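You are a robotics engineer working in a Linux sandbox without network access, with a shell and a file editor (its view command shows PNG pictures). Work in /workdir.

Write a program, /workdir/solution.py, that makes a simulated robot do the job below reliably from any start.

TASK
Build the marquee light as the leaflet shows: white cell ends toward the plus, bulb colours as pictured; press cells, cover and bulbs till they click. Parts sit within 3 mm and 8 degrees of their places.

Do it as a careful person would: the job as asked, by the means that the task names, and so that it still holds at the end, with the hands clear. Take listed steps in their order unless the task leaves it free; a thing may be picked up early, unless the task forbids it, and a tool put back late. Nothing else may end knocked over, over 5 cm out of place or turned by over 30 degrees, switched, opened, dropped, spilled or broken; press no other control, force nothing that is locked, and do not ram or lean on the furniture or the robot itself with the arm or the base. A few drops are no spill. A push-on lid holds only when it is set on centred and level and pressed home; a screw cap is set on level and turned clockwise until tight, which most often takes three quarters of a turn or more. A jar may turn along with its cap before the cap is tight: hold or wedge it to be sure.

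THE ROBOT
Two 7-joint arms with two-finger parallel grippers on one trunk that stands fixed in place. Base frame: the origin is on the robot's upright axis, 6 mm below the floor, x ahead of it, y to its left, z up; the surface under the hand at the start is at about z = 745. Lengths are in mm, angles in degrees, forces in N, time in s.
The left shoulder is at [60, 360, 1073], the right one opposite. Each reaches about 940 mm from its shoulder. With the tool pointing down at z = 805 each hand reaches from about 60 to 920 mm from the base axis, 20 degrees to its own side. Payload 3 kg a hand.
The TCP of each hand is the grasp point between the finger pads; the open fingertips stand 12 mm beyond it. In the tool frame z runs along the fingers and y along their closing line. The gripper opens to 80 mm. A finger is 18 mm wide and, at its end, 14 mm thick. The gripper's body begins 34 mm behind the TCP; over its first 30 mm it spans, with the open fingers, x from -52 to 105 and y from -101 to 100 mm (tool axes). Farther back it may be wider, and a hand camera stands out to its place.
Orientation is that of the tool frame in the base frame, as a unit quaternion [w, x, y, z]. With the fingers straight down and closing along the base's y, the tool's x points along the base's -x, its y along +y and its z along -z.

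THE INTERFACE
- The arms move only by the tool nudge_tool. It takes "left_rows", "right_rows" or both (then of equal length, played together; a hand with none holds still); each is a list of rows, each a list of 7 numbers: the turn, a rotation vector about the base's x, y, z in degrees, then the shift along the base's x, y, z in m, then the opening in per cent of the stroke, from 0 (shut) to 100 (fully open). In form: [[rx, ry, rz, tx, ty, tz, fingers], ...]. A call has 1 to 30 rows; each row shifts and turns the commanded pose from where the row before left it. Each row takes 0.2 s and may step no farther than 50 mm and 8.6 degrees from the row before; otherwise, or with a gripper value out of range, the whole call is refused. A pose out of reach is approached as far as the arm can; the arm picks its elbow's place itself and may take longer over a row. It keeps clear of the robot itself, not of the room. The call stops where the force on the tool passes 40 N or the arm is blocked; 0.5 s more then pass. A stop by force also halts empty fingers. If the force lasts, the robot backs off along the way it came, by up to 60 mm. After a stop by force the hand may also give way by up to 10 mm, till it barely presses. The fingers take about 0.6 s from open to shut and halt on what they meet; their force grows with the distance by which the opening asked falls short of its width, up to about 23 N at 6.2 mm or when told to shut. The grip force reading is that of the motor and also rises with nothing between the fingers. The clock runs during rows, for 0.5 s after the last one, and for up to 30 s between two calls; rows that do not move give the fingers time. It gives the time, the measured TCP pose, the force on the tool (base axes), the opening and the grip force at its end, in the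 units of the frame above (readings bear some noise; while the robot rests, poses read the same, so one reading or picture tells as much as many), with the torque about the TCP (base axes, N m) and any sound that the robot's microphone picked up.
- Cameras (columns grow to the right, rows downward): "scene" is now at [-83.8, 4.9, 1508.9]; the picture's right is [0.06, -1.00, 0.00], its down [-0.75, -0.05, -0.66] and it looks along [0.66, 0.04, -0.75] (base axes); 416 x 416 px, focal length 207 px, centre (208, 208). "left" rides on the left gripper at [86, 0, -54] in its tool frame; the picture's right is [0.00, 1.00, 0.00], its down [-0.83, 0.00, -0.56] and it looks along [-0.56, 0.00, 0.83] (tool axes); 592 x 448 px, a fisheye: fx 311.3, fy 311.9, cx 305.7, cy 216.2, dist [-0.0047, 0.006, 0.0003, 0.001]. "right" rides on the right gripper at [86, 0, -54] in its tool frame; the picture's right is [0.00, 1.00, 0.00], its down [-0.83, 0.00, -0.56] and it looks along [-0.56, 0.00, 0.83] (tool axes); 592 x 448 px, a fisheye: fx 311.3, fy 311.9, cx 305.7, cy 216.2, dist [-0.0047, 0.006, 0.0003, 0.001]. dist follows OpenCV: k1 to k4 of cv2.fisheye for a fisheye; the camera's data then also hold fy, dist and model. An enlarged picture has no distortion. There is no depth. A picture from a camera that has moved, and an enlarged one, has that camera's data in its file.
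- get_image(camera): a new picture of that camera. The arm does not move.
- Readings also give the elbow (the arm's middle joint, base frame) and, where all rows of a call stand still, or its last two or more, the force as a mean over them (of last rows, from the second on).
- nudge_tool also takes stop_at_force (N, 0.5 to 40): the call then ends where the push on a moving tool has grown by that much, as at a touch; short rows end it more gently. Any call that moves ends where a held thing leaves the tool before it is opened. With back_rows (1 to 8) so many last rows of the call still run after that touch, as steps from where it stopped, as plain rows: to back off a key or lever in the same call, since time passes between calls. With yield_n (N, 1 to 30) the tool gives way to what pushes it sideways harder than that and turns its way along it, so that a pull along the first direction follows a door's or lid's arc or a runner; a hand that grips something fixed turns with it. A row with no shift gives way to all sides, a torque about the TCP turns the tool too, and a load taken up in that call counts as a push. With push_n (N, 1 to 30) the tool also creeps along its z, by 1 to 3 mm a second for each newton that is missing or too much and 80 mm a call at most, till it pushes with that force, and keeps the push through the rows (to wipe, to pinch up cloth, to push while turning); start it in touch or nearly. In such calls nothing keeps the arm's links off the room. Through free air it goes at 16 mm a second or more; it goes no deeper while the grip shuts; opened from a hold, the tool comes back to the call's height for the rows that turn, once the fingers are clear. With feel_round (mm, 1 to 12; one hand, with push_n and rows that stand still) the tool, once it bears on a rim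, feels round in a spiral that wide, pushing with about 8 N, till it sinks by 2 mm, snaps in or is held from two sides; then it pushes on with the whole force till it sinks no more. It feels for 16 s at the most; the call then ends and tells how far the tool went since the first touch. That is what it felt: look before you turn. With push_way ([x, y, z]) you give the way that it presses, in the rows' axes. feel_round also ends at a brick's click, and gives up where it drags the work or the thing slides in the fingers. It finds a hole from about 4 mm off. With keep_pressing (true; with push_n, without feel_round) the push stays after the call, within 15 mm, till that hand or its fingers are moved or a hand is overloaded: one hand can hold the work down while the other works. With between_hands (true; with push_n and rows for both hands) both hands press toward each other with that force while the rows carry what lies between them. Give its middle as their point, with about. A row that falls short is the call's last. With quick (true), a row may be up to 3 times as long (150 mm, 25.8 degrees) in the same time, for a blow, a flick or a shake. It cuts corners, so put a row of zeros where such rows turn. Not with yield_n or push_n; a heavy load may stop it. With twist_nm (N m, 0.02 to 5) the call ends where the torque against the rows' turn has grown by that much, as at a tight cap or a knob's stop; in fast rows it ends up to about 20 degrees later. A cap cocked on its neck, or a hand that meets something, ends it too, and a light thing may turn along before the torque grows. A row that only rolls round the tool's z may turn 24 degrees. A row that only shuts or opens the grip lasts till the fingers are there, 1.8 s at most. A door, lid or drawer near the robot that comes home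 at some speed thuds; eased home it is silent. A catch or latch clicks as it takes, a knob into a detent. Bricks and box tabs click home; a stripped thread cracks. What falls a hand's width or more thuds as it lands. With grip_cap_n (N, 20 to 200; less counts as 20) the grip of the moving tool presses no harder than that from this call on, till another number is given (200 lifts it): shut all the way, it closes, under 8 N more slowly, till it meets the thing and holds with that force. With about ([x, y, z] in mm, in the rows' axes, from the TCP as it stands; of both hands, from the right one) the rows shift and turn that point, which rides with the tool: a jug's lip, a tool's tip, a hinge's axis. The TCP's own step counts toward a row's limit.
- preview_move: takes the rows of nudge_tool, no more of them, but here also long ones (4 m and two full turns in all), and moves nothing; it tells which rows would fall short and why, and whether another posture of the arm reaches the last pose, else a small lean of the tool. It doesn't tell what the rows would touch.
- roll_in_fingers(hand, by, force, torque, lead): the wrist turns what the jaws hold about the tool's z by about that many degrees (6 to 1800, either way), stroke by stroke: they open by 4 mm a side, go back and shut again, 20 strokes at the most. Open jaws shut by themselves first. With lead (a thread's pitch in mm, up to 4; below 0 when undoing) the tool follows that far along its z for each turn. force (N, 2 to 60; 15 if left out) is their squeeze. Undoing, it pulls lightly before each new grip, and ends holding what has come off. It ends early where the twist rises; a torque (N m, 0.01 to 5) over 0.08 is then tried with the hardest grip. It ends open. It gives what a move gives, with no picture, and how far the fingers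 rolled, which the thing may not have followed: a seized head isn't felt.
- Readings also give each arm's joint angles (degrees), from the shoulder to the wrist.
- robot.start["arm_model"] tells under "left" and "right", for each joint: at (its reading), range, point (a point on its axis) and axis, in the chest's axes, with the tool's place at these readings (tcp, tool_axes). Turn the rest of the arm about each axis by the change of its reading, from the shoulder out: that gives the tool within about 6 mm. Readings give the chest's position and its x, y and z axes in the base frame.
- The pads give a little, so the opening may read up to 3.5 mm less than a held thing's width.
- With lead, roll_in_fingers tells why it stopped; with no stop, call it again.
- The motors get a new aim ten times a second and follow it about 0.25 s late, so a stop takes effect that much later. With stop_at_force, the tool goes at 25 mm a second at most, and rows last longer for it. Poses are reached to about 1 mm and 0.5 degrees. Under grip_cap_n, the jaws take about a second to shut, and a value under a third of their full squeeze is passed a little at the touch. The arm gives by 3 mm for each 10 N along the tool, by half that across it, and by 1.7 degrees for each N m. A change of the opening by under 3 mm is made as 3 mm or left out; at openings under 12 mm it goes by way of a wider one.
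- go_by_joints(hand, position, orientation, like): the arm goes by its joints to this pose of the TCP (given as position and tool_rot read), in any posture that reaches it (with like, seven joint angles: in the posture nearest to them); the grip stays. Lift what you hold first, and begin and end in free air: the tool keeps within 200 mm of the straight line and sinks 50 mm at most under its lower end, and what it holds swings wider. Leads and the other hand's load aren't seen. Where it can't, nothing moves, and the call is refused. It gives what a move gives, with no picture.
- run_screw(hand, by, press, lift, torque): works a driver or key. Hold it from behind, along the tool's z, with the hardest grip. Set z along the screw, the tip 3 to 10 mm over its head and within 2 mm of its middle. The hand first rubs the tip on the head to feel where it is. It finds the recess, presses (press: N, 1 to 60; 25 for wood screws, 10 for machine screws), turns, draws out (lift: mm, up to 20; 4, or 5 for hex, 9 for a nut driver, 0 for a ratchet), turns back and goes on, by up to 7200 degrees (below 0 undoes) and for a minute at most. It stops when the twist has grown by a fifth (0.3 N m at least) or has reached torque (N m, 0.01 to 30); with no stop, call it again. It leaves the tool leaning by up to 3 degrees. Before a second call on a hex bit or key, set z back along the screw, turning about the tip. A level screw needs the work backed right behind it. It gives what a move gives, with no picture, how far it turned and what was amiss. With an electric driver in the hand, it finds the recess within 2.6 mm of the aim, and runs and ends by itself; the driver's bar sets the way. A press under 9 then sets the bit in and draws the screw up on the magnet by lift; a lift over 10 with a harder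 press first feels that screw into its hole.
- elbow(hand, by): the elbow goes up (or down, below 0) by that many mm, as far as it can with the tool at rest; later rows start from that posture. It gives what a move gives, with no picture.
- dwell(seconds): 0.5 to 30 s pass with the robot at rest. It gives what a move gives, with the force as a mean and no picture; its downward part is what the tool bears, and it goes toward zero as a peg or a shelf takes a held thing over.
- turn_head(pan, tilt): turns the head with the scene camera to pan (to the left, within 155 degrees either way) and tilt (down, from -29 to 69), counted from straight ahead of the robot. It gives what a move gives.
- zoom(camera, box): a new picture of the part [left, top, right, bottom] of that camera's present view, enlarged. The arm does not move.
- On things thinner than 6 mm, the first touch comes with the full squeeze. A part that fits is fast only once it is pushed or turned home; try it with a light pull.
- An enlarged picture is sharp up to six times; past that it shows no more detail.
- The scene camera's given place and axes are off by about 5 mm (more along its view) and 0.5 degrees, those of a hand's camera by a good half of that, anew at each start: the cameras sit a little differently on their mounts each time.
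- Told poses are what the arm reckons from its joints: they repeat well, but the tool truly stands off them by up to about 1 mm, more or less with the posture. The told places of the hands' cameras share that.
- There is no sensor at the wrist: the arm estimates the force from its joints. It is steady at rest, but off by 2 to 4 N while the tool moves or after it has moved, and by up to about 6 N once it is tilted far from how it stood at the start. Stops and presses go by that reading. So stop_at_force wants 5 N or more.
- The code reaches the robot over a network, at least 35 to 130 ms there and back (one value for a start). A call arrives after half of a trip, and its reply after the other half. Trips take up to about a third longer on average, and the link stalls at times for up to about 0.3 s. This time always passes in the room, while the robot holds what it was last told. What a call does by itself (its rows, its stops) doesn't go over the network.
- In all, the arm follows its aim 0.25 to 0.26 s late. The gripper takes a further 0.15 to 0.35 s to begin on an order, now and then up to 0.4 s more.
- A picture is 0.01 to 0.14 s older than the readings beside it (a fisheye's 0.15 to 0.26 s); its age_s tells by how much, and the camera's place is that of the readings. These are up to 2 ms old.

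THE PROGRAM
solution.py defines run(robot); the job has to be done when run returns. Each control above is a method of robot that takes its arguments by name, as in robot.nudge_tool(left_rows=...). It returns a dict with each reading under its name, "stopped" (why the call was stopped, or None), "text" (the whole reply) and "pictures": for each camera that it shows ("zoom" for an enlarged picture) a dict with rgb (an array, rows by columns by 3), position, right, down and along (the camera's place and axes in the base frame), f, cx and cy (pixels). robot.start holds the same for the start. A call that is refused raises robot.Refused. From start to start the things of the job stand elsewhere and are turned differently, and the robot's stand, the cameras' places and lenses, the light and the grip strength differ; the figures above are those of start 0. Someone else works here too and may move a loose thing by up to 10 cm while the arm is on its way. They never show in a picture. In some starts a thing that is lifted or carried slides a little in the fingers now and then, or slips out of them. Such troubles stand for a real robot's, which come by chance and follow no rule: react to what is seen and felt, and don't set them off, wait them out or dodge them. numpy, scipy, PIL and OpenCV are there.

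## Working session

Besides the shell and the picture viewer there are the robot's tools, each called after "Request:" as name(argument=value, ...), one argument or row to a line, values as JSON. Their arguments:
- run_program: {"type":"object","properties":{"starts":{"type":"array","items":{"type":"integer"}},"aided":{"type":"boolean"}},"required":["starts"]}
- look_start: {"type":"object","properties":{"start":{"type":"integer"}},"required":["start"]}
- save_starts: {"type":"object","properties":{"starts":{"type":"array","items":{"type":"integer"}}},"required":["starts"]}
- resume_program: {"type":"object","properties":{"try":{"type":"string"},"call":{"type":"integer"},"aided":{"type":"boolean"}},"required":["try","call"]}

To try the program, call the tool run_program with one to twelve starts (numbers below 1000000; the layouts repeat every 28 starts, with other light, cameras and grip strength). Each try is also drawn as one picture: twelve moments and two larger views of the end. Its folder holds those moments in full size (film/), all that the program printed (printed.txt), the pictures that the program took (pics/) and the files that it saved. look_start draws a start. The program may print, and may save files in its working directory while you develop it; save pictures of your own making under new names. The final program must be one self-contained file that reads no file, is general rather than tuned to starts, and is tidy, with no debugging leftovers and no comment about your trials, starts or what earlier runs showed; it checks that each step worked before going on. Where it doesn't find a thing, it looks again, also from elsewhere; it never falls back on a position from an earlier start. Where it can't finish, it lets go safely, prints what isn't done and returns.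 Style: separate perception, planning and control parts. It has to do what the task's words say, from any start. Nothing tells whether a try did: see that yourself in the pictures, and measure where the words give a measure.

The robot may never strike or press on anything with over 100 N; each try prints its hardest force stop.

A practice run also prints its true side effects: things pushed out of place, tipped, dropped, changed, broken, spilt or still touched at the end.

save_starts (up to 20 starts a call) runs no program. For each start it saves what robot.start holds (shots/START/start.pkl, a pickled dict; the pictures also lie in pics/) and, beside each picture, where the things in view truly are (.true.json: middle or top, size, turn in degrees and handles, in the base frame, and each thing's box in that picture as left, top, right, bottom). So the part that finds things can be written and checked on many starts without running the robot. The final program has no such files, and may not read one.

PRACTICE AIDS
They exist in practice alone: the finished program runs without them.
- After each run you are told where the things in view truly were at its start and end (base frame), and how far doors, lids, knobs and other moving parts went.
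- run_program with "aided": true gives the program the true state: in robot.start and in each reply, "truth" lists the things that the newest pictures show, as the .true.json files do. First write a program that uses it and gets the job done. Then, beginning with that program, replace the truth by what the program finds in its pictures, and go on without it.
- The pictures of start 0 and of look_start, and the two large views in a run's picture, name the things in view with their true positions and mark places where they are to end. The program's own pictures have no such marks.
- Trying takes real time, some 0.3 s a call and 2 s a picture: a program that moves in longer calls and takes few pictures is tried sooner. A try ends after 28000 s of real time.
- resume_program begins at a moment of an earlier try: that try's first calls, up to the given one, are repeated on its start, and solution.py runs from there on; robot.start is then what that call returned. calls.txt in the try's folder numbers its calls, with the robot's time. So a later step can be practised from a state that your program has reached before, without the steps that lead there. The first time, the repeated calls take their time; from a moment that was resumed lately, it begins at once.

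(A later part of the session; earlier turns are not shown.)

```bash
cd /workdir && wc -l src/*.py && cat src/a_geometry.py src/b_models.py
```

```text
  100 src/a_geometry.py
  242 src/b_models.py
  584 src/c_perception.py
   97 src/d_kinematics.py
  348 src/e_planning.py
  146 src/f_control.py
  344 src/g_job.py
 1861 total
"""Builds the marquee light: two cells, their cover, two numerals and twelve bulbs.

The file has five parts: models (geometry of the kit and of the hand), perception,
planning, control and the job itself.  Lengths are in mm, angles in degrees.
A pose is an array [x, y, z, yaw, pitch, roll]; most functions also take stacks of poses.
"""
from contextlib import suppress
from dataclasses import dataclass, field, replace
from functools import lru_cache
from itertools import product

import cv2
import numpy as np
from scipy import ndimage
from scipy.spatial.transform import Rotation

# ======================================================================================
# Models: geometry
# ======================================================================================

YAW, PITCH, ROLL = 3, 4, 5
UP = np.array([0., 0., 1., 0., 0., 0.])
FINGERS_DOWN = np.diag([-1., 1., -1.])


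def wrap(angle):
    return (angle + 180.) % 360. - 180.


def heading(vector):
    return np.degrees(np.arctan2(vector[..., 1], vector[..., 0]))


def direction(angle):
    return np.stack([np.cos(np.radians(angle)), np.sin(np.radians(angle))], -1)


def length(vector):
    return np.linalg.norm(vector, axis=-1)


def unit(vector):
    return vector / np.maximum(length(vector), 1e-9)[..., None]


def ramp(value, zero, one):
    return np.clip((value - zero) / (one - zero), 0, 1)


def pose_of(x, y, z, yaw=0., pitch=0.):
    return np.array([x, y, z, yaw, pitch, 0.])


def axes(pose):
    """Rotation of a pose: yaw about the upright axis, then roll about x, then pitch (x dips) about y."""
    turns = Rotation.from_euler('ZXY', pose[..., [YAW, ROLL, PITCH]].reshape(-1, 3), degrees=True)
    return turns.as_matrix().reshape(*pose.shape[:-1], 3, 3)


def angles(turn):
    """Yaw, pitch and roll of a rotation matrix."""
    return np.degrees(np.stack([np.arctan2(-turn[..., 0, 1], turn[..., 1, 1]),
                                np.arctan2(-turn[..., 2, 0], turn[..., 2, 2]),
                                np.arcsin(np.clip(turn[..., 2, 1], -1, 1))], -1))


def level(pose):
    return pose * np.array([1., 1., 1., 1., 0., 0.])


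def tool_axes(pose):
    """The fingers point down at pitch 0; a positive pitch lifts the camera's side."""
    return axes(pose) @ FINGERS_DOWN


def to_world(pose, points):
    return points @ np.swapaxes(axes(pose), -1, -2) + pose[..., None, :3]


def to_local(pose, points):
    return (points - pose[:3]) @ axes(pose)


def carried(pose, old, new):
    """Where `pose` ends when it is fixed to a frame that moves from `old` to `new`."""
    turn = axes(new) @ np.swapaxes(axes(old), -1, -2)
    offset = turn @ (pose - old)[..., :3, None]
    return np.concatenate([new[..., :3] + offset[..., 0], angles(turn @ axes(pose))], -1)


def difference(pose, other):
    return np.concatenate([(pose - other)[..., :3], wrap(pose - other)[..., 3:]], -1)


def arc(centre, radius, start=0, end=360, count=25):
    return np.asarray(centre) + radius * direction(np.linspace(start, end, count))


def at_height(points, z):
    return np.column_stack([points, np.broadcast_to(z, len(points))])


# ======================================================================================
# Models: visible edges.  Each gives points and tangents, with its paint to their left.
# ======================================================================================

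def resample(loop, spacing):
    """Evenly spaced points and their tangents along a closed polygon."""
    sides = np.roll(loop, -1, 0) - loop
    ends = np.cumsum(length(sides))
    stations = np.arange(spacing / 2, ends[-1], spacing)
    index = np.searchsorted(ends, stations)
    tangents = unit(sides)[index]
    return (loop + sides)[index] - (ends[index] - stations)[:, None] * tangents, tangents


def faces_eye(points, tangents, eye):
    return ((eye - points) * np.cross(tangents, UP[:3])).sum(1) > 0


class Prism:
    """Silhouette of an upright prism over a counter-clockwise outline."""

    def __init__(self, paint, outline, foot, top, spacing):
        self.paint, self.foot, self.top = paint, foot, top
        self.points, self.tangents = resample(at_height(outline, 0), spacing)

    def edges(self, eye):
        heights = np.where(faces_eye(self.points, self.tangents, eye), self.foot, self.top)
        yield self.paint, at_height(self.points[:, :2], heights), self.tangents


class Rims:
    """Level circles at which a top face ends; a negative radius is a hole."""

    def __init__(self, paint, centres, radius, height, whole=False):
        angles = np.arange(0, 360, 15)
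        self.paint, self.whole = paint, whole
        self.points = at_height(np.vstack([c + abs(radius) * direction(angles) for c in centres]), height)
        self.tangents = at_height(np.tile(np.sign(radius) * direction(angles + 90), (len(centres), 1)), 0)

    def edges(self, eye):
        sharp = self.whole | ~faces_eye(self.points, self.tangents, eye)
        yield self.paint, self.points[sharp], self.tangents[sharp]


class Turned:
    """Silhouette of convex sections round the x axis, each a paint and a list of (x, radius)."""

    def __init__(self, *sections):
        ring = direction(np.arange(0, 360, 7.5))
        self.sections = [(paint, np.array([[x, *(r * d)] for x, r in profile for d in ring]))
                         for paint, profile in sections]

    def edges(self, eye):
        ahead = unit(-eye)
        right = unit(np.cross(ahead, [.1, 1, .2]))
        frame = np.array([right, np.cross(right, ahead), ahead]).T

        def flat(points):
            rays = (points - eye) @ frame
            return (length(eye) * rays[:, :2] / rays[:, 2:]).astype(np.float32)

        hulls = [cloud[cv2.convexHull(flat(cloud), returnPoints=False).ravel()] for _, cloud in self.sections]
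        for (paint, _), hull in zip(self.sections, hulls):
            points, tangents = resample(hull, 1.2)
            others = [flat(other) for other in hulls if other is not hull]
            outside = [all(cv2.pointPolygonTest(other, spot.tolist(), True) < -.3 for other in others)
                       for spot in flat(points)]
            if paint:
                yield paint, points[outside], tangents[outside]


class Band:
    """The visible half of a circle round the x axis, with the paint on its -x side."""

    def __init__(self, paint, x, radius):
        self.paint = paint
        self.normals = np.insert(direction(np.arange(0, 360, 7.5)), 0, 0, 1)
        self.points = radius * self.normals + [x, 0, 0]

    def edges(self, eye):
        front = (unit(eye - self.points) * self.normals).sum(1) > .25
        yield self.paint, self.points[front], np.cross(self.normals[front], [1, 0, 0])


# ======================================================================================
# Models: the kit
# ======================================================================================

def rectangle(half_x, half_y, corner=0., centre=(0, 0)):
    quarters = zip([(1, 1), (-1, 1), (-1, -1), (1, -1)], range(0, 360, 90))
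    return np.vstack([arc(centre + np.multiply(sign, [half_x - corner, half_y - corner]), corner,
                          start, start + 90, 5 if corner else 1) for sign, start in quarters])


def block(centre, half_x, half_y, top, corner=0., bevel=0.):
    """An obstacle that stands up to `top`, with rounded upright corners and top edges."""
    return [*centre, half_x, half_y, top, corner, bevel]


@dataclass(eq=False)
class Kind:
    name: str
    count: int
    patches: list           # (paint, outline, holes) as seen from above
    top: float              # height of those patches over the origin
    edges: list
    blocks: list
    rest: float = 0.        # height of the origin over what the thing lies on
    symmetry: int = 360
    depth: float = 0.       # how far it sinks into its seat
    catch: float = 0.       # height over the seat from which it has to be pressed till it clicks

    def __post_init__(self):
        self.outline = np.vstack([outline for _, outline, _ in self.patches])
        self.blocks = np.array(self.blocks, float)
        self.size = length(np.abs(self.blocks[:, :2]) + self.blocks[:, 2:4]).max()
        self.paint = self.patches[0][0]
        self.middle = at_height([self.patches[0][1].mean(0)], self.top)


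@dataclass(eq=False)
class Thing:
    kind: Kind
    pose: np.ndarray
    seat: np.ndarray = None                         # its place in the board's frame, once fitted
    home: bool = False                              # whether it has clicked there
    failed: list = field(default_factory=list)      # tool poses at which taking it went wrong

    @property
    def standing(self):
        return self.pose[PITCH] > 60


SOCKET_COLOURS = {
    (-72, 86): 'pink', (-72, 43): 'yellow', (-72, -1): 'teal', (-72, -44): 'pink',
    (14, 86): 'pink', (51, 86): 'teal', (88, 86): 'yellow', (15, 34): 'yellow',
    (62.2, 36.9): 'teal', (85, -2.6): 'pink', (59.5, -40.4): 'yellow', (13.2, -33): 'teal'}
SOCKETS = np.array(list(SOCKET_COLOURS))
BOARD_TOP, SOCKET_TOP, CLIP_TOP, CLIP_Y = 16., 30., 27., -90.2
GLOBE_RADIUS, LYING_PITCH, GLOBE_OVER_HOLE = 11., 16., 12.
ONE_MIDDLE, FIVE_MIDDLE = np.array([-72., 21.]), np.array([42., -1.])
ONE_OUTLINE = np.array([(-90, -62), (-54, -62), (-54, 104), (-90, 104), (-112, 85), (-112, 62), (-90, 70)])
FIVE_OUTLINE = np.vstack([
    arc((88, 86), 18, -90, 90), [(-4, 104)], arc((14, 34), 18, 180, 308), arc(FIVE_MIDDLE, 25, 128, -132),
    arc((13.2, -33), 18, 48, 228), arc(FIVE_MIDDLE, 61, -132, 99.4, 40), [(32, 68)]])
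RACK_HOLES = 47. * np.array(list(product((-1.5, -.5, .5, 1.5), (-1, 0, 1))))
CRADLE_POSTS = np.array(list(product((-30, -11.7, 11.7, 30), (-18, 18))))
GLOBE_PROFILE = [(-11.1, 0), (-10.8, 2.8), (-9.5, 6.6), (-7.5, 8.9), (-4, 10.7), (0, 11.1), (3, 10.9), (6, 10), (10, 7.6)]


def numeral(name, outline, sockets, middle):
    outline, holes = outline - middle, sockets - middle
    border, along = resample(outline, 7)
    inset = border + 5 * along[:, ::-1] * [-1, 1]
    return Kind(name, 1, [('gold', outline, [arc(hole, 7) for hole in holes])], 12,
                [Prism('gold', outline, .5, 12, 2.5), Rims('bright', holes, -8.6, 12, whole=True)],
                [block(c, 5.5, 5.5, 12, 5.5) for c in inset] + [block(c, 18, 18, 12, 18) for c in holes],
                depth=SOCKET_TOP - BOARD_TOP)


def bulb(colour):
    body = Turned((colour, GLOBE_PROFILE), (colour, [(9, 7.2), (12.2, 7.2)]), (None, [(12, 4.5), (24, 4.5)]))
    return Kind(f'{colour} bulb', 4, [(colour, arc((0, 0), 11.3), [])], 0, [body],
                [block((0, 0), 11, 11, 11, 11, 11), block((14, 0), 11, 5.5, 2, 3, 3)],
                rest=GLOBE_RADIUS, symmetry=1, depth=12, catch=2)


def socket_rims(sockets):
    return [Rims('bright', sockets, 7.9, SOCKET_TOP - .6), Rims('bright', sockets, -5.1, SOCKET_TOP - .4)]


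BOARD = Kind('board', 1, [('purple', rectangle(126, 114, 20), [arc(s, 8) for s in SOCKETS])], BOARD_TOP,
             [Prism('purple', rectangle(126, 114, 20), 4, BOARD_TOP - .4, 4), *socket_rims(SOCKETS)],
             [block((0, 0), 126, 114, BOARD_TOP, 20), *(block(s, 8, 8, SOCKET_TOP, 8) for s in SOCKETS),
              *(block((x, CLIP_Y), half, 10.5, CLIP_TOP) for x, half in ((-50, 8), (0, 16), (50, 8)))])
ONE = numeral('numeral one', ONE_OUTLINE, SOCKETS[:4], ONE_MIDDLE)
FIVE = numeral('numeral five', FIVE_OUTLINE, SOCKETS[4:], FIVE_MIDDLE)
COVER = Kind('cover', 1, [('pink', rectangle(61.8, 14.7), [])], 16,
             [Prism('pink', rectangle(61.7, 14.6), .3, 19.2, 2),
              Rims('gold', [(x, 0) for x in range(-40, 41, 20)], 4.2, 19.3, whole=True)],
             [block((0, 0), 61.8, 14.7, 19)], symmetry=180, depth=CLIP_TOP - BOARD_TOP, catch=3)
CELL = Kind('cell', 2, [('teal', rectangle(17, 7, centre=(-8, 0)), []), ('grey', rectangle(6.5, 7, centre=(16.5, 0)), [])], 0,
            [Turned(('teal', [(-24.7, 6.8), (9, 6.8)]), ('grey', [(9, 7), (23.3, 7)])), Band('teal', 9, 7)],
            [block((0, 0), 25, 7, 7, 4, 4)], rest=7, depth=CLIP_TOP - BOARD_TOP, catch=6)
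BULBS = [bulb(colour) for colour in ('pink', 'yellow', 'teal')]
RACK = Kind('rack', 1, [('shade', arc(hole, 5.5), []) for hole in RACK_HOLES], 14,
            [Rims('bright', RACK_HOLES, -5.5, 14, whole=True)], [block((0, 0), 95, 72, 14, 6)], symmetry=180)
CRADLE = Kind('cradle', 1, [('shade', rectangle(37.5, 37.5), [rectangle(34.5, 34.5)]),
                            *(('shade', rectangle(32, 4.5, centre=(0, y)), []) for y in (-18, 18))], 5, [],
              [block((0, 0), 36, 36, 4), *(block((0, y), 32, 2.5, 7) for y in (-18, 18)),
               *(block(post, 2, 2.5, 14) for post in CRADLE_POSTS)], symmetry=180)
PARTS, HOLDERS = [FIVE, ONE, COVER, CELL, *BULBS], [RACK, CRADLE]

# The leaflet's steps: each kind of part with its seats, as poses in the board's frame.
STEPS = [
    (CELL, [pose_of(x, CLIP_Y, BOARD_TOP + CELL.rest) for x in (-28.9, 28.9)]),
    (COVER, [pose_of(0, CLIP_Y, BOARD_TOP)]),
    (FIVE, [pose_of(*FIVE_MIDDLE, BOARD_TOP)]),
    (ONE, [pose_of(*ONE_MIDDLE, BOARD_TOP)]),
    *((kind, [pose_of(*socket, SOCKET_TOP + GLOBE_OVER_HOLE, pitch=90)
              for socket, colour in SOCKET_COLOURS.items() if colour == kind.paint]) for kind in BULBS)]


# ======================================================================================
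# Models: the hand, in the tool frame
# ======================================================================================

FULL_OPENING, FINGER_HALF_WIDTH, FINGERTIP = 80., 8.7, 12.
CAMERA_PLACE = np.array([86., 0., -54.])
CAMERA_AXES = np.array([(0, 1, 0), (-.827, 0, -.562), (-.562, 0, .827)]).T
# Side view of one finger as (distance outward from its pad, z).
FINGER_PROFILE = np.array([(-1, 12), (13, 12), (16, -7), (37, -28), (44, -45), (14, -45), (16, -26), (-1, -8)])
PAD_EDGES = np.array([[(8.7, 2, 9.3), (8.7, 7, 9.3)], [(8.7, 9.55, 7), (8.7, 9.55, -4)],
                      [(7, 8.35, -5.7), (-7, 8.35, -5.7)], [(-8.65, 7, -5.7), (-8.65, 2, -5.7)]])


@lru_cache(maxsize=None)
def hand_points():
    """Points on the shut hand, and how each moves as it opens."""
    outline = [(0, 12), (4.5, 12), (9, 12), (14, 12), (14, 7), (14.5, 2), (15.5, -3), (16, -7), (22, -14), (30, -21),
               (37, -28), (0, 5), (0, -3), (-3, 9)]
    fingers = [(x, side * y, z, side / 2) for side in (-1, 1) for y, z in outline
               for x in np.linspace(-FINGER_HALF_WIDTH, FINGER_HALF_WIDTH, 4)]
    slabs = [(102, [(-31, -50), (-20, -37), (0, -37), (20, -37), (31, -50)]),
             (15, [(-40, -48), (-52, -48), (-52, -62), (-52, -76), (-52, -89)]),
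             (12, [(70, -56), (83, -51), (95, -48.5), (101, -57), (107.5, -66.5), (100, -80)])]
    body = [(x, y, z, 0) for half, corners in slabs for x, z in corners for y in np.linspace(-half, half, 2 + half // 7)]
    flange = [(*spot, z, 0) for radius, z in ((45, -100), (55, -140), (65, -180)) for spot in arc((0, 0), radius, 0, 330, 12)]
    points = np.array(fingers + body + flange)
    return points[:, :3], np.outer(points[:, 3], [0, 1, 0])


def finger_edges(width):
    """Sharp edges of the open pads as (points, tangents), the lighter side to their left."""
    points, tangents = [], []
    for side, ends in product((-1, 1), PAD_EDGES):
        start, end = (ends + [0, width / 2, 0]) * [1, side, 1]
        points += list(np.linspace(start, end, 10))
        tangents += [side * unit(end - start)] * 10
    return np.array(points), np.array(tangents)
```

```bash
cd /workdir && sed -n 1,420p src/c_perception.py
```

```text
# ======================================================================================
# Perception: pictures
# ======================================================================================

WOOD_CHROMA = (.18, -.35)


def chroma(rgb, dark=8.):
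    """Log ratios of red and of blue to green; they fade out at levels under `dark`."""
    red, green, blue = np.moveaxis(np.log(rgb + np.float32(dark)), -1, 0)
    return red - green, blue - green


def paint_share(rgb, paint):
    """How much each pixel looks like a paint, from 0 to 1; 'bright' is its log brightness."""
    if paint == 'bright':
        return np.log(rgb[..., 1] + 8.)
    if paint == 'shade':
        red = np.ascontiguousarray(rgb[..., 0])
        return ramp(np.log((cv2.medianBlur(red, 15) + 8.) / (red + 8.)), .04, .3)
    a, b = chroma(rgb)
    if paint in ('gold', 'yellow'):
        return ramp(b, -.6, -.9) * ramp(chroma(rgb, 40.)[1], -.35, -.6) * ramp(a, .55, .4)
    if paint == 'purple':
        return ramp(b, -.05, .25) * ramp(b - .5 * a, -.05, .1) * ramp(a, -.1, .1)
    if paint == 'pink':
        return ramp(a + b, .05, .35) * ramp(a - b, 0, .12)
    if paint == 'teal':
        return ramp(a, -.05, -.4)
    return ramp(np.hypot(a, b), .28, .17)


class View:
    """One enlarged picture of a hand camera, with where the camera and the hand stood."""

    def __init__(self, picture, tcp, tool, width, mount, gains):
        self.rgb = picture['rgb']
        self.smooth = cv2.GaussianBlur(np.minimum(self.rgb * np.float32(gains), 255), (0, 0), .8)
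        self.focal = picture['f']
        self.centre = np.array([picture['cx'], picture['cy']]) - .5
        self.told_eye = np.array(picture['position'])
        self.told_axes = np.array([picture[name] for name in ('right', 'down', 'along')]).T
        self.tcp, self.tool, self.width = tcp, tool, width
        self.correct(mount)
        self.range = np.inf
        self.clear = np.zeros(self.rgb.shape[:2], bool)
        self.clear[4:-4, 4:-4] = True
        self._hide_hand()

    def correct(self, mount):
        """Applies the camera's mounting error: a shift and a rotation vector in the tool frame."""
        self.eye = self.told_eye + self.tool @ mount[:3]
        self.axes = Rotation.from_rotvec(self.tool @ mount[3:], degrees=True).as_matrix() @ self.told_axes

    def project(self, points):
        rays = (points - self.eye) @ self.axes
        return self.centre + self.focal * rays[..., :2] / np.maximum(rays[..., 2:], 1)

    def scale(self, points):
        """Pixels per mm at these points."""
        return self.focal / np.maximum((points - self.eye) @ self.axes[:, 2], 1)

    def slide(self, point, z):
        """The point at height z that shows where `point` shows."""
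        return self.eye + (point - self.eye) * (z - self.eye[2]) / (point[2] - self.eye[2])

    def frames(self, points):
        return np.abs(self.project(points) - len(self.rgb) / 2).max(-1) < len(self.rgb) / 2 - 5

    def sees(self, points):
        u, v = np.moveaxis(np.clip(self.project(points), 0, len(self.rgb) - 1).astype(int), -1, 0)
        return self.clear[v, u] & (length(points - self.eye) < self.range)

    def colours(self, pixels):
        grid = np.float32(pixels).reshape(-1, pixels.shape[-2], 2)
        found = cv2.remap(self.smooth, grid, None, cv2.INTER_LINEAR, borderMode=cv2.BORDER_REPLICATE)
        return found.reshape(*pixels.shape[:-1], 3)

    def share(self, points, paint):
        return paint_share(self.colours(self.project(points)), paint)

    def hide(self, points):
        """Leaves what lies behind the hull of these points out of all measurements."""
        cv2.fillConvexPoly(self.clear.view(np.uint8), cv2.convexHull(np.int32(self.project(points))), 0)

    def hide_thing(self, kind, pose):
        for x, y, half_x, half_y, top, corner, _ in kind.blocks:
            outline = rectangle(half_x + 1, half_y + 1, corner, (x, y))
            self.hide(to_world(pose, np.vstack([at_height(outline, z) for z in (-kind.rest, top)])))

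    def pad_edges(self):
        points, tangents = finger_edges(self.width)
        return self.tcp + points @ self.tool.T, tangents @ self.tool.T

    def _hide_hand(self):
        pieces = [list(product((-20, 21), (-102, 102), (-36, -70)))]
        for side, corners in product((-1, 1), ([0, 1, 2, 7], [2, 3, 6, 7], [3, 4, 5, 6])):
            pieces.append([(x, side * (self.width / 2 + y), z) for y, z in FINGER_PROFILE[corners] for x in (-10, 10)])
        for piece in pieces:
            self.hide(self.tcp + np.array(piece) @ self.tool.T)


# ======================================================================================
# Perception: measuring a thing by its edges
# ======================================================================================

@dataclass
class Match:
    """Model points with the picture edges that were found for them."""
    view: View
    points: np.ndarray
    pixels: np.ndarray
    normals: np.ndarray
    scale: np.ndarray
    sought: int

    def misses(self, world):
        return ((self.pixels - self.view.project(world)) * self.normals).sum(1) / self.scale


def paint_ends(profiles, paint):
    """How sharply a paint gives way to another colour along each row of samples."""
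    def slope(values):
        return 7.5 * ndimage.gaussian_filter1d(values, 3, axis=1, order=1)

    if paint == 'bright':
        return -slope(paint_share(profiles, paint))
    a, b = chroma(profiles, 20.)
    change = length(slope(np.dstack([2 * a, b, .3 * np.log(profiles.sum(2) + 60)])))
    return change * np.roll(paint_share(profiles, paint), 6, axis=1)


def match_edges(view, paint, points, world, tangents, reach, on_hand=False):
    """Looks across each edge, up to `reach` mm either way, for where the paint ends."""
    visible = view.frames(world) if on_hand else view.sees(world)
    if visible.sum() < 3:
        return None
    points, world, tangents = points[visible], world[visible], tangents[visible]
    pixels, scale = view.project(world), view.scale(world)
    normals = unit(view.project(world + .1 * tangents) - pixels)[:, ::-1] * [-1, 1]
    span = np.maximum(reach * scale, 2.5)[:, None]
    offsets = np.arange(-np.ceil(span.max()) - 6, np.ceil(span.max()) + 6.1, .5)
    profile = view.colours(pixels[:, None] + offsets[:, None] * normals[:, None])
    drop = paint_ends(profile, paint)
    response = np.maximum(drop, 0) * np.exp(-.5 * (offsets / span) ** 2)
    if reach <= 1:
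        response = ramp(drop, .05, .3) * length(ndimage.gaussian_filter1d(profile, 1.2, axis=1, order=1))
    best = np.clip((response * (np.abs(offsets) <= span)).argmax(1), 1, len(offsets) - 2)
    rows = np.arange(len(best))
    before, peak, after = (response[rows, best + k] for k in (-1, 0, 1))
    found = (drop[rows, best] > .12) & (peak >= np.maximum(before, after))
    shift = offsets[best] + .25 * (after - before) / np.maximum(2 * peak - before - after, 1e-6)
    pixels = pixels + shift[:, None] * normals
    return Match(view, points[found], pixels[found], normals[found], scale[found], len(found))


def match_thing(edges, pose, views, reach):
    matches = [match_edges(view, paint, points, to_world(pose, points), tangents @ axes(pose).T, reach)
               for view in views for shape in edges
               for paint, points, tangents in shape.edges(to_local(pose, view.eye))]
    return [match for match in matches if match]


def solve(misses, values, spread, tolerance):
    """Robust least squares; `spread` is how far each value is expected to lie from zero."""
    for _ in range(4):
        error = misses(values)
        slope = np.array([misses(values + .01 * step) - error for step in np.eye(len(values))]) / .01
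        weighted = slope / (tolerance ** 2 + error ** 2) / 4 / (1 + (error / tolerance / 3) ** 2)
        values = values - np.linalg.solve(weighted @ slope.T + np.diag(spread ** -2.),
                                          weighted @ error + values / spread ** 2)
    return values


def measure(edges, guess, views, spread, reaches=(5, 2.5, 1, .6)):
    """The pose that lays the edges onto the pictures, and the share of them that was found there.

    A last unknown takes up how much blur makes all outlines seem too wide or too narrow.
    """
    change, spread = np.zeros(7), np.maximum([*spread, min(.2, .7 / views[0].scale(guess[:3]))], .01)

    def misses(values):
        turn, place = axes(guess + values[:6]), guess[:3] + values[:3]
        return np.hstack([m.misses(m.points @ turn.T + place) for m in matches]) - values[6]

    for reach in reaches:
        matches = match_thing(edges, guess + change[:6], views, reach)
        if not matches:
            return guess, 0.
        change = solve(misses, change, spread, max(reach / 3, .2))
    close = np.abs(misses(change)) < np.maximum(.5, 1.2 / np.hstack([m.scale for m in matches]))
    worth = np.hstack([np.full(len(m.points), min(1, 30 / m.sought)) for m in matches])
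    return guess + change[:6], close @ worth / max(sum(min(m.sought, 30) for m in matches), 20)


def camera_shift(view):
    """The shift of a hand's camera that lays the pads' edges best onto its picture."""
    points, tangents = view.pad_edges()
    outward = .6 * unit(np.cross(view.eye - points, tangents))
    across = np.arange(-7, 7.1, .5)
    shifts = np.array(list(product(across, across, np.arange(-12, 12.1, 1.5)))) @ view.axes.T
    light, dark = (view.share(points + side * outward - shifts[:, None], 'bright') for side in (1, -1))
    return shifts[np.clip(light - dark, 0, .8).sum(1).argmax()] @ view.tool


def colour_gains(views, board):
    """Gains that even out a camera's colour cast, from the wood of the table round the board."""
    ring = to_world(board, at_height(np.vstack([resample(rectangle(126 + gap, 114 + gap), 6)[0] for gap in (20, 35, 50)]), 0))
    a, b = chroma(np.vstack([view.colours(view.project(ring))[view.sees(ring)] for view in views]))
    return np.exp(np.clip([WOOD_CHROMA[0] - np.median(a), 0, WOOD_CHROMA[1] - np.median(b)], -.2, .2))


def calibrate(views, board):
    """A hand camera's mounting error and the board's pose, from pictures of it and of the pads.

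    The first view has to show both pads.
    """
    change, spread = np.zeros(11), np.array([4, 4, 4, .5, .5, .5, 10, 10, 10, 5, .2])
    change[:3] = camera_shift(views[0])

    def misses(values):
        for view in views:
            view.correct(values[:6])
        pose = board + [*values[6:10], 0, 0]
        return np.hstack([(m.misses(to_world(pose, m.points)) - values[10]) / 2 for m in on_board]
                         + [m.misses(m.points) for m in on_pads if m])

    for reach in (10, 6, 3, 1, 1, .6):
        on_pads = []
        for view in views:
            view.correct(change[:6])
            points, tangents = view.pad_edges()
            on_pads.append(match_edges(view, 'bright', points, points, tangents, 1, on_hand=True))
        on_board = match_thing(BOARD.edges[:1 if reach > 5 else None], board + [*change[6:10], 0, 0], views, reach)
        change = solve(misses, change, spread, max(reach / 3, .2))
    return change[:6], board + [*change[6:10], 0, 0]


# ======================================================================================
# Perception: finding things
# ======================================================================================

USUAL_TABLE = 745.
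CELL_SIZE = 1.5
LEAFLET_LEAN = .4
LEAST_SUPPORT = .5
USUAL_SLIP = np.array([.6, .6, 1.2])      # along the tool's axes
LEAST_SCORE = {BOARD: .4, RACK: .5, CRADLE: .12}


def board_in_scene(picture):
    """Roughly where the head's camera sees the board, or None."""
    a, b = chroma(picture['rgb'])
    _, _, stats, centres = cv2.connectedComponentsWithStats(np.uint8((b > .25) & (b > a) & (a > .1)))
    frame = np.array([picture[name] for name in ('right', 'down', 'along')])
    rays = at_height((centres[1:] - [picture['cx'], picture['cy']]) / picture['f'], 1) @ frame
    places = picture['position'] + rays * (USUAL_TABLE + BOARD_TOP - picture['position'][2]) / rays[:, 2:]
    areas = stats[1:, cv2.CC_STAT_AREA] * (rays[:, 2] < 0) * (length(places[:, :2]) < 1100)
    return places[areas.argmax()] if areas.max(initial=0) > 400 else None


@lru_cache(maxsize=None)
def stencils(kind, yaw):
    """For each paint of a kind, weights that reward it on the thing and punish it around."""
    half = int(length(kind.outline).max() / CELL_SIZE) + 6
    turn = axes(pose_of(0, 0, 0, yaw))[:2, :2]
    inside = {}
    for paint, outline, holes in kind.patches:
        loops = [np.int32(16 * (half + loop @ turn.T / CELL_SIZE)) for loop in (outline, *holes)]
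        cv2.fillPoly(inside.setdefault(paint, np.zeros((2 * half + 1,) * 2, np.uint8)), loops, 1, shift=4)
    area = sum(int(mask.sum()) for mask in inside.values())
    weights = {}
    for paint, mask in inside.items():
        around = ndimage.binary_dilation(mask, iterations=4) & (mask == 0)
        weights[paint] = np.float32(mask - around * (mask.sum() / around.sum())) / area
    return weights


class TopView:
    """The pictures laid out on a level plane, as if seen from straight above."""

    def __init__(self, views, low, high, z):
        self.views, self.low, self.z = views, np.array(low, float), z
        xs, ys = (np.arange(a, b, CELL_SIZE) for a, b in zip(low, high))
        self.points = points = np.dstack([*np.meshgrid(xs, ys), np.full((len(ys), len(xs)), z)])
        steepness = np.array([view.sees(points) * unit(view.eye - points)[..., 2] for view in views])
        self.source, self.seen = steepness.argmax(0), steepness.max(0) > 0
        self.rgb = np.zeros(points.shape, np.uint8)
        for index, view in enumerate(views):
            self.rgb[self.source == index] = view.colours(view.project(points))[self.source == index]
        self.unexplained = self.seen.astype(np.uint8)

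    def cells(self, points):
        return np.int32(np.round((points[..., :2] - self.low) / CELL_SIZE))

    def shows(self, thing):
        columns, rows = self.cells(to_world(thing.pose, at_height(thing.kind.outline, 0))).T
        return ndimage.map_coordinates(self.seen.view(np.uint8), [rows, columns], order=0).mean() > .8

    def explain(self, thing, margin=4):
        """Takes a thing out of the further search."""
        outlines = [outline for _, outline, _ in thing.kind.patches]
        for outline in [rectangle(*thing.kind.blocks[0, 2:4])] if thing.kind in HOLDERS else outlines:
            loop = [self.cells(to_world(level(thing.pose), at_height(outline, 0)))]
            cv2.fillPoly(self.unexplained, loop, 0)
            cv2.polylines(self.unexplained, loop, True, 0, int(2 * margin / CELL_SIZE))

    def sightings(self, kind):
        """Yields places that look like this kind, best first, as (pose, view)."""
        shares = {paint: np.float32(paint_share(self.rgb, paint) * self.unexplained) for paint in stencils(kind, 0)}
        if shares[kind.paint].sum() < .4 * (stencils(kind, 0)[kind.paint] > 0).sum() and kind is not CRADLE:
            return
        best, yaws = np.zeros(self.seen.shape, np.float32), np.zeros(self.seen.shape)
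        for yaw in range(0, kind.symmetry, 4 if kind.size > 50 else 10):
            score = sum(cv2.filter2D(shares[paint], -1, weights, borderType=cv2.BORDER_CONSTANT)
                        for paint, weights in stencils(kind, yaw).items())
            yaws[score > best] = yaw
            best = np.maximum(best, score)
        for _ in range(kind.count + 3):
            _, score, _, (column, row) = cv2.minMaxLoc(best)
            if score < LEAST_SCORE.get(kind, .42):
                return
            self.score = score
            place = self.low + CELL_SIZE * np.array([column, row])
            yield pose_of(*place, self.z, yaws[row, column]), self.views[self.source[row, column]]
            cv2.circle(best, (column, row), int(.7 * kind.size / CELL_SIZE), 0, -1)

    def tall_things(self):
        """Cells that show neither wood, nor floor, nor a known thing: the leaflet, a cup, walls."""
        foreign = (paint_share(self.rgb, 'grey') > .8) | (paint_share(self.rgb, 'pink') > .5)
        foreign &= (self.rgb[..., 0] > 70) & (self.unexplained > 0)
        closed = cv2.morphologyEx(foreign.astype(np.uint8), cv2.MORPH_CLOSE, np.ones((5, 5)))
        cores = cv2.morphologyEx(closed, cv2.MORPH_OPEN, np.ones((11, 11)))
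        return ndimage.binary_propagation(cores, mask=cv2.morphologyEx(closed, cv2.MORPH_OPEN, np.ones((3, 3))))


def find_board(views, near):
    """The board's pose, if it shows within some 150 mm of a point on its top; else None."""
    top = TopView(views, near[:2] - 320, near[:2] + 320, near[2])
    for pose, view in top.sightings(BOARD):
        return measure(BOARD.edges[:1], pose - BOARD_TOP * UP, [view], (5, 5, .3, 3, 0, 0), (10, 6, 3))[0]
    return None


def measure_in_hand(kind, guess, view):
    """The pose of a held part, which may have slid or swung a little since it was gripped.

    A bulb's distance from the camera and its tilt toward it hardly show, so they are taken as most likely.
    """
    swing = 0 if kind in BULBS else 4
    pose, support = measure(kind.edges, guess, [view], (1.5, 1.5, 1.5, 3, swing, 3), (5, 4, 2.5, 1.5, 1, .5))
    if kind in BULBS:
        ray = unit(pose[:3] - view.eye)
        along, error = np.array([ray, (pose - guess)[:3]]) @ view.tool / USUAL_SLIP
        pose[:3] -= ray * (along @ error) / (along @ along)
    return pose, support


def white_end_shows(pose, view):
    """Whether a cell's white end is at the side of its coloured part where the pose has it."""
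    spots = np.array([[(x + along, 0, 3) for along in range(-3, 4)] for x in (16, -32)])
    tint = np.hypot(*chroma(view.colours(view.project(to_world(pose, spots))))).mean(1)
    return tint[0] < tint[1]


NECK_SPOTS = np.array([(x, *(r * d)) for x, r in ((9.5, 6.5), (11.5, 6), (11.5, 3))
                       for d in direction(np.arange(0, 360, 30))])
STEM_SPOTS = np.array([(x, *(2.5 * d)) for x in range(15, 24, 2) for d in direction(np.arange(0, 360, 60))])


def stem_evidence(kind, poses, view):
    """How well a picture shows a bulb's neck and stem where each pose would have them."""
    total = 0
    for spots, paint, neutral in ((NECK_SPOTS, kind.paint, .5), (STEM_SPOTS, 'grey', .2)):
        world = to_world(poses, spots)
        beside_globe = length(np.cross(unit(world - view.eye), poses[:, None, :3] - view.eye)) > GLOBE_RADIUS + .4
        total = total + ((view.share(world, paint) - neutral) * beside_globe * view.sees(world)).mean(1)
    return total


class DistanceMap:
    """How far each place on the table lies from the nearest cell that isn't free."""

    def __init__(self, free, origin):
        self.distances = CELL_SIZE * np.minimum(cv2.distanceTransform(np.uint8(free), cv2.DIST_L2, 5), 1000)
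        self.origin = origin

    def at(self, points):
        cells = (points[..., 1::-1] - self.origin[::-1]).reshape(-1, 2).T / CELL_SIZE
        return ndimage.map_coordinates(self.distances, cells, order=1, mode='nearest').reshape(points.shape[:-1])


class World:
    """What is known of the table and the things on it."""

    def __init__(self, board):
        self.board = Thing(BOARD, board)
        self.table = board[2]
        self.things = [self.board]
        self.room = self.leaflet = DistanceMap(np.ones((2, 2)), np.zeros(2))
        self.lean = np.zeros(2)
        self.area = None

    def loose(self, kind):
        return [thing for thing in self.things if thing.kind is kind and thing.seat is None]

    def seated(self, kind):
        return [thing for thing in self.things if thing.kind is kind and thing.seat is not None]

    def missing(self, kind):
        return kind.count > sum(thing.kind is kind for thing in self.things)

    def on_board(self, seat):
        return carried(seat, np.zeros(6), self.board.pose)

    def move_board(self, pose):
        self.board.pose = pose
        for thing in self.things:
```

```bash
cd /workdir && sed -n 420,600p src/c_perception.py; cat src/d_kinematics.py
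```

```text
        for thing in self.things:
            if thing.seat is not None:
                thing.pose = self.on_board(thing.seat)

    def open_seats(self, seats):
        taken = np.array([thing.seat[:3] for thing in self.things if thing.seat is not None]).reshape(-1, 3)
        return [seat for seat in seats if all(length(taken - seat[:3]) > 1)]

    def follow_board(self, *views):
        """Measures the board anew by its outline and open sockets; False if it isn't where it was."""
        for view in views:
            view.range = 2.3 * (view.eye[2] - self.table - SOCKET_TOP)
            for thing in self.things:
                if thing.home and thing.kind in (COVER, *BULBS):
                    view.hide_thing(thing.kind, thing.pose)
        sockets = [seat[:2] for kind, seats in STEPS if kind in BULBS for seat in self.open_seats(seats)]
        numerals = [Prism('gold', thing.kind.outline + thing.seat[:2], BOARD_TOP, BOARD_TOP + 12, 4)
                    for thing in self.seated(ONE) + self.seated(FIVE)]
        pose = pose_of(*self.board.pose[:2], self.table, self.board.pose[YAW])
        pose, _ = measure(BOARD.edges[:1] + numerals, pose, views, (5, 5, .1, 2, 0, 0), (6, 3))
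        edges = BOARD.edges[:1] + (socket_rims(sockets) if sockets else [])
        pose, support = measure(edges, pose, views, (2, 2, .6, 1, 0, 0), (2, 1.5, 1, .6))
        self.board.support = support
        if support > .4:
            self.move_board(pose)
            self.table += (pose[2] - self.table) / 4
        return support > .4

    def check_seats(self, view):
        """Parts that don't show in their seats count as loose again, and are looked for on the board."""
        for thing in [t for t in self.things if t.seat is not None and not (t.kind.catch and t.home)]:
            if thing.kind is CELL and self.seated(COVER) or not thing.kind.catch and self.seated(BULBS[0]):
                continue
            pose, support = measure(thing.kind.edges[:1], thing.pose, [view], (3, 3, .5, 3, 0, 0))
            error = np.abs(difference(pose, thing.pose))
            thing.check = support, error
            if support < LEAST_SUPPORT or length(error[:2]) > 2.5 or error[YAW] > 4:
                thing.seat, thing.home = None, False
                self.take_in([view], self.board.pose[:2] - 220, self.board.pose[:2] + 220)

    def room_at(self, points):
        """Level distance to the nearest tall thing."""
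        leaned = points[..., :2] - self.lean * (points[..., 2:3] - self.table)
        return np.minimum(self.room.at(points), self.leaflet.at(leaned))

    def free_space(self, ignore):
        """A map of the distance to the nearest thing of any height."""
        free = np.uint8(np.minimum(self.room.distances, self.leaflet.distances) > 40)
        for thing in self.things:
            for x, y, half_x, half_y, _, corner, _ in thing.kind.blocks if thing is not ignore else []:
                loop = to_world(level(thing.pose), at_height(rectangle(half_x, half_y, corner, (x, y)), 0))
                cv2.fillConvexPoly(free, np.int32((loop[:, :2] - self.room.origin) / CELL_SIZE), 0)
        return DistanceMap(free, self.room.origin)

    def ground_at(self, point, kind):
        """Height of the flat top on which a thing of this kind would lie at a point."""
        tops = [self.table]
        for thing in self.things:
            if thing.kind in (BOARD, RACK, CRADLE, ONE, FIVE) and thing.kind is not kind:
                _, _, half_x, half_y, top, _, _ = thing.kind.blocks[0]
                outline = rectangle(half_x, half_y) if thing.kind in HOLDERS else thing.kind.outline
                if cv2.pointPolygonTest(np.float32(outline), to_local(thing.pose, point)[:2].tolist(), False) > 0:
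                    tops.append(thing.pose[2] + top)
        return max(tops)

    def take_in(self, views, low, high, sought=()):
        """Brings the things within a rectangle of the table up to date with these pictures.

        Those of the `sought` things that should have shown and didn't are dropped.
        """
        top = TopView(views, low, high, self.table + GLOBE_RADIUS)
        for kind in (RACK, *PARTS):
            if len(self.seated(kind)) < kind.count:
                self._find(kind, top, sought)
            else:
                self._merge(kind, [], self.loose(kind))
            for thing in self.loose(kind) if kind in (FIVE, ONE, COVER, CELL) else []:
                top.explain(thing, 2)
        return top

    def _find(self, kind, top, sought=()):
        found = []
        for pose, view in top.sightings(kind):
            thing = self._confirm(kind, pose, view, found)
            if thing and top.shows(thing):
                thing.score = top.score
                found.append(thing)
            if len(found) + len(self.seated(kind)) == kind.count:
                break
        self._merge(kind, found, [thing for thing in sought if thing.kind is kind and top.shows(thing)])

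    def map_room(self, top):
        """Notes where tall things and the cradle stand, and the part of the table that the kit lay on.

        The tall thing next to the board is the leaflet, which leans away from it.
        """
        for thing in self.things:
            top.explain(thing, 16)
        tall, middle = top.tall_things(), self.board.pose[:2]
        anything = DistanceMap(~tall, top.low)
        ring = direction(np.arange(360))
        back = -unit(anything.at(middle + 60 * ring) @ ring)
        ahead, aside = np.moveaxis(to_local(pose_of(*middle, 0, heading(back)), top.points), -1, 0)[:2]
        behind_board = (ahead > 0) & (np.abs(aside) < 280)
        self.leaflet, self.room = (DistanceMap(~(tall & part), top.low) for part in (behind_board, ~behind_board))
        self.lean = LEAFLET_LEAN * back
        top.unexplained = np.uint8(top.seen & (anything.distances > 10))
        for thing in self.things:
            if thing.kind is not CRADLE:
                top.explain(thing, 5 if thing.kind is CELL else 12)
        self._find(CRADLE, top)
        if self.area is None:
            corners = np.vstack([to_world(t.pose, at_height(t.kind.outline, 0)) for t in self.things if t.kind.edges])
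            self.area = cv2.convexHull(np.float32(corners[:, :2]))

    def refine(self, kind, pose, views):
        """Measures a loose thing; on the bare table its height and slant are known beforehand."""
        if pose[PITCH] > 60:
            return measure(kind.edges, pose, views, (5, 5, 1, 0, 0, 0))
        flat, support = measure(kind.edges, pose, views, (5, 5, .3, 10, 0, 0))
        raised = pose[2] - kind.rest - self.table > 2
        if raised or kind is CELL:
            free, free_support = measure(kind.edges, flat, views, (5, 5, 4, 10, 6, 0 if kind.rest else 4))
            if raised or free_support > support + .15:
                return free, free_support
        return flat, support

    def _confirm(self, kind, sighting, view, found):
        """Checks a sighting against the picture's edges; gives the thing, or None."""
        seen = sighting[:3]
        patches = [to_world(pose, kind.middle)[0] for pose in (sighting, *(t.pose for t in found + self.seated(kind)))]
        if any(length(view.slide(patch, patches[0][2]) - patches[0]) < .45 * kind.size for patch in patches[1:]):
            return None
        ground = self.ground_at(view.slide(seen, seen[2] + 8), kind)
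        fits = []
        for rise in (0, 10) if ground > self.table and kind not in BULBS else (0,):
            place = view.slide(seen, ground + rise + kind.rest + kind.top) - kind.top * UP[:3]
            pose = self._bulb_pose(kind, place, view) if kind in BULBS else pose_of(*place, sighting[YAW])
            fits.append(self.refine(kind, pose, [view]) if kind.edges else (pose, 1))
        pose, support = max(fits, key=lambda fit: fit[1])
        thing = Thing(kind, pose)
        thing.support = support
        return thing if support > LEAST_SUPPORT and (kind is not CELL or white_end_shows(pose, view)) else None

    def _bulb_pose(self, kind, place, view):
        globe = Turned((kind.paint, arc((0, 0), GLOBE_RADIUS, 0, 180, 19)))
        place = measure([globe], pose_of(*place), [view], (5, 5, .3, 0, 0, 0), (3, 1.5, .6))[0][:3]
        for rack in self.loose(RACK):
            holes = to_world(rack.pose, at_height(RACK_HOLES, RACK.top + GLOBE_OVER_HOLE))
            standing = pose_of(*view.slide(place, holes[0, 2]), pitch=90)
            if length(holes - standing[:3]).min() < 5:
                return standing
        lying = np.array([pose_of(*place, yaw, LYING_PITCH) for yaw in range(0, 360, 5)])
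        return lying[ndimage.gaussian_filter1d(stem_evidence(kind, lying, view), 1, mode='wrap').argmax()]

    def _merge(self, kind, found, gone):
        """Known things take their new poses; those that weren't found stay unless they are `gone`."""
        known, current = self.loose(kind), []
        for thing in found:
            same = [t for t in known if t not in current and length(t.pose[:2] - thing.pose[:2]) < 15]
            if same:
                same[0].pose = thing.pose
            current.append(same[0] if same else thing)
        current += [t for t in known if t not in current and t not in gone]
        self.things = [t for t in self.things if t not in known] + current[:1 if kind.count == 1 else None]


# ======================================================================================
# Planning: what an arm can reach
# ======================================================================================

class Kinematics:
    """Predicts the postures that an arm takes on its way, for many paths at once."""

    TURN_LEVER = 300.
    UPRIGHT_JOINTS = np.array([1., 1., 0., 1., 0., 1., 1.])

    def __init__(self, start, side):
        model = start['arm_model'][side]
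        self.side = side
        chest, chest_axes = np.array(start['chest position']), np.array(start['chest axes'])
        self.zero = np.array(model['at'])
        self.limits = np.array(model['range'])
        self.pivots = np.array(model['point']) @ chest_axes + chest
        self.hinges = unit(np.array(model['axis']) @ chest_axes)
        self.tcp = np.array(model['tcp']) @ chest_axes + chest
        self.tool = (np.array(model['tool_axes']) @ chest_axes).T
        self.shoulder = self.pivots[0, :2]
        self.sense = np.sign(self.hinges[0, 2])

    def distance(self, pose):
        return length(pose[..., :2] - self.shoulder)

    def azimuth(self, pose):
        return heading(pose[..., :2] - self.shoulder)

    def within(self, pose, near, far):
        """The pose, moved along its line from the shoulder into a range of distances."""
        pose = np.array(pose, float)
        radius = np.clip(self.distance(pose), near, far)
        pose[..., :2] = self.shoulder + radius[..., None] * direction(self.azimuth(pose))
        return pose

    def unwound(self, pose):
        """The same pose, with its yaw counted as the wrist has to turn to it."""
        pose = np.array(pose, float)
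        middle = self.azimuth(pose) - self.sense * self.limits[6].mean()
        pose[..., YAW] = middle + wrap(pose[..., YAW] - middle)
        return pose

    def forward(self, joints):
        turn = np.tile(np.eye(3), (len(joints), 1, 1))
        shift = np.zeros((len(joints), 3))
        pivots, hinges = [], []
        for pivot, hinge, angle in zip(self.pivots, self.hinges, (joints - self.zero).T):
            pivots.append(turn @ pivot + shift)
            hinges.append(turn @ hinge)
            turn = turn @ Rotation.from_rotvec(np.outer(angle, hinge), degrees=True).as_matrix()
            shift = pivots[-1] - turn @ pivot
        return turn @ self.tcp + shift, turn @ self.tool, np.stack(pivots, 1), np.stack(hinges, 1)

    def step(self, joints, poses, free=1.):
        """One least-motion step toward the poses; also gives the error before it."""
        tcp, tool, pivots, hinges = self.forward(joints)
        spin = np.cross(tool, tool_axes(poses), axis=1).sum(2) / 2
        error = np.hstack([poses[:, :3] - tcp, self.TURN_LEVER * spin])
        effect = np.dstack([np.cross(hinges, tcp[:, None] - pivots), self.TURN_LEVER * hinges])
        effect = np.swapaxes(effect, 1, 2) * free
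        pull = np.linalg.solve(effect @ np.swapaxes(effect, 1, 2) + 100 * np.eye(6), error[..., None])
        change = np.degrees((effect * pull).sum(1))
        return joints + np.clip(change, -30, 30), length(error)

    def upright(self, poses):
        """The postures with the elbow on top, for poses with the fingers straight down."""
        joints = np.tile([0., 15., 0., 120., 0., 45., 0.], (len(poses), 1))
        joints[:, 0] = self.sense * self.azimuth(poses)
        joints[:, 6] = self.sense * (self.azimuth(poses) - poses[:, YAW])
        for _ in range(4):
            joints, _ = self.step(joints, poses, self.UPRIGHT_JOINTS)
        return joints

    def follow(self, path):
        """Least joint margin along each path (negative if out of reach), and the last posture."""
        joints = self.upright(path[0])
        margin = self.margin(joints)
        for start, end in zip(path, path[1:]):
            steps = 2 + int(np.abs(end - start)[:, PITCH].max() / 6)
            for share in [*np.linspace(0, 1, steps + 1)[1:], 1, 1]:
                joints, error = self.step(joints, start + share * (end - start))
                margin = np.minimum(margin, self.margin(joints))
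            margin[error > 1] = -1
        return margin, joints

    def wrist_points(self, joints):
        """Points on the underside of the wrist's housing."""
        _, _, pivots, hinges = self.forward(joints)
        bowl = np.vstack([at_height(arc((0, 0), radius, 0, 315, 8), z) for radius, z in arc((0, 0), 56, -75, 0, 3)])
        centres = pivots[:, 5, None] + np.linspace(-60, 60, 5)[:, None] * hinges[:, 5, None]
        return (centres[:, :, None] + bowl).reshape(len(joints), -1, 3)

    def margin(self, joints):
        return np.minimum(joints - self.limits[:, 0], self.limits[:, 1] - joints).min(1)
```

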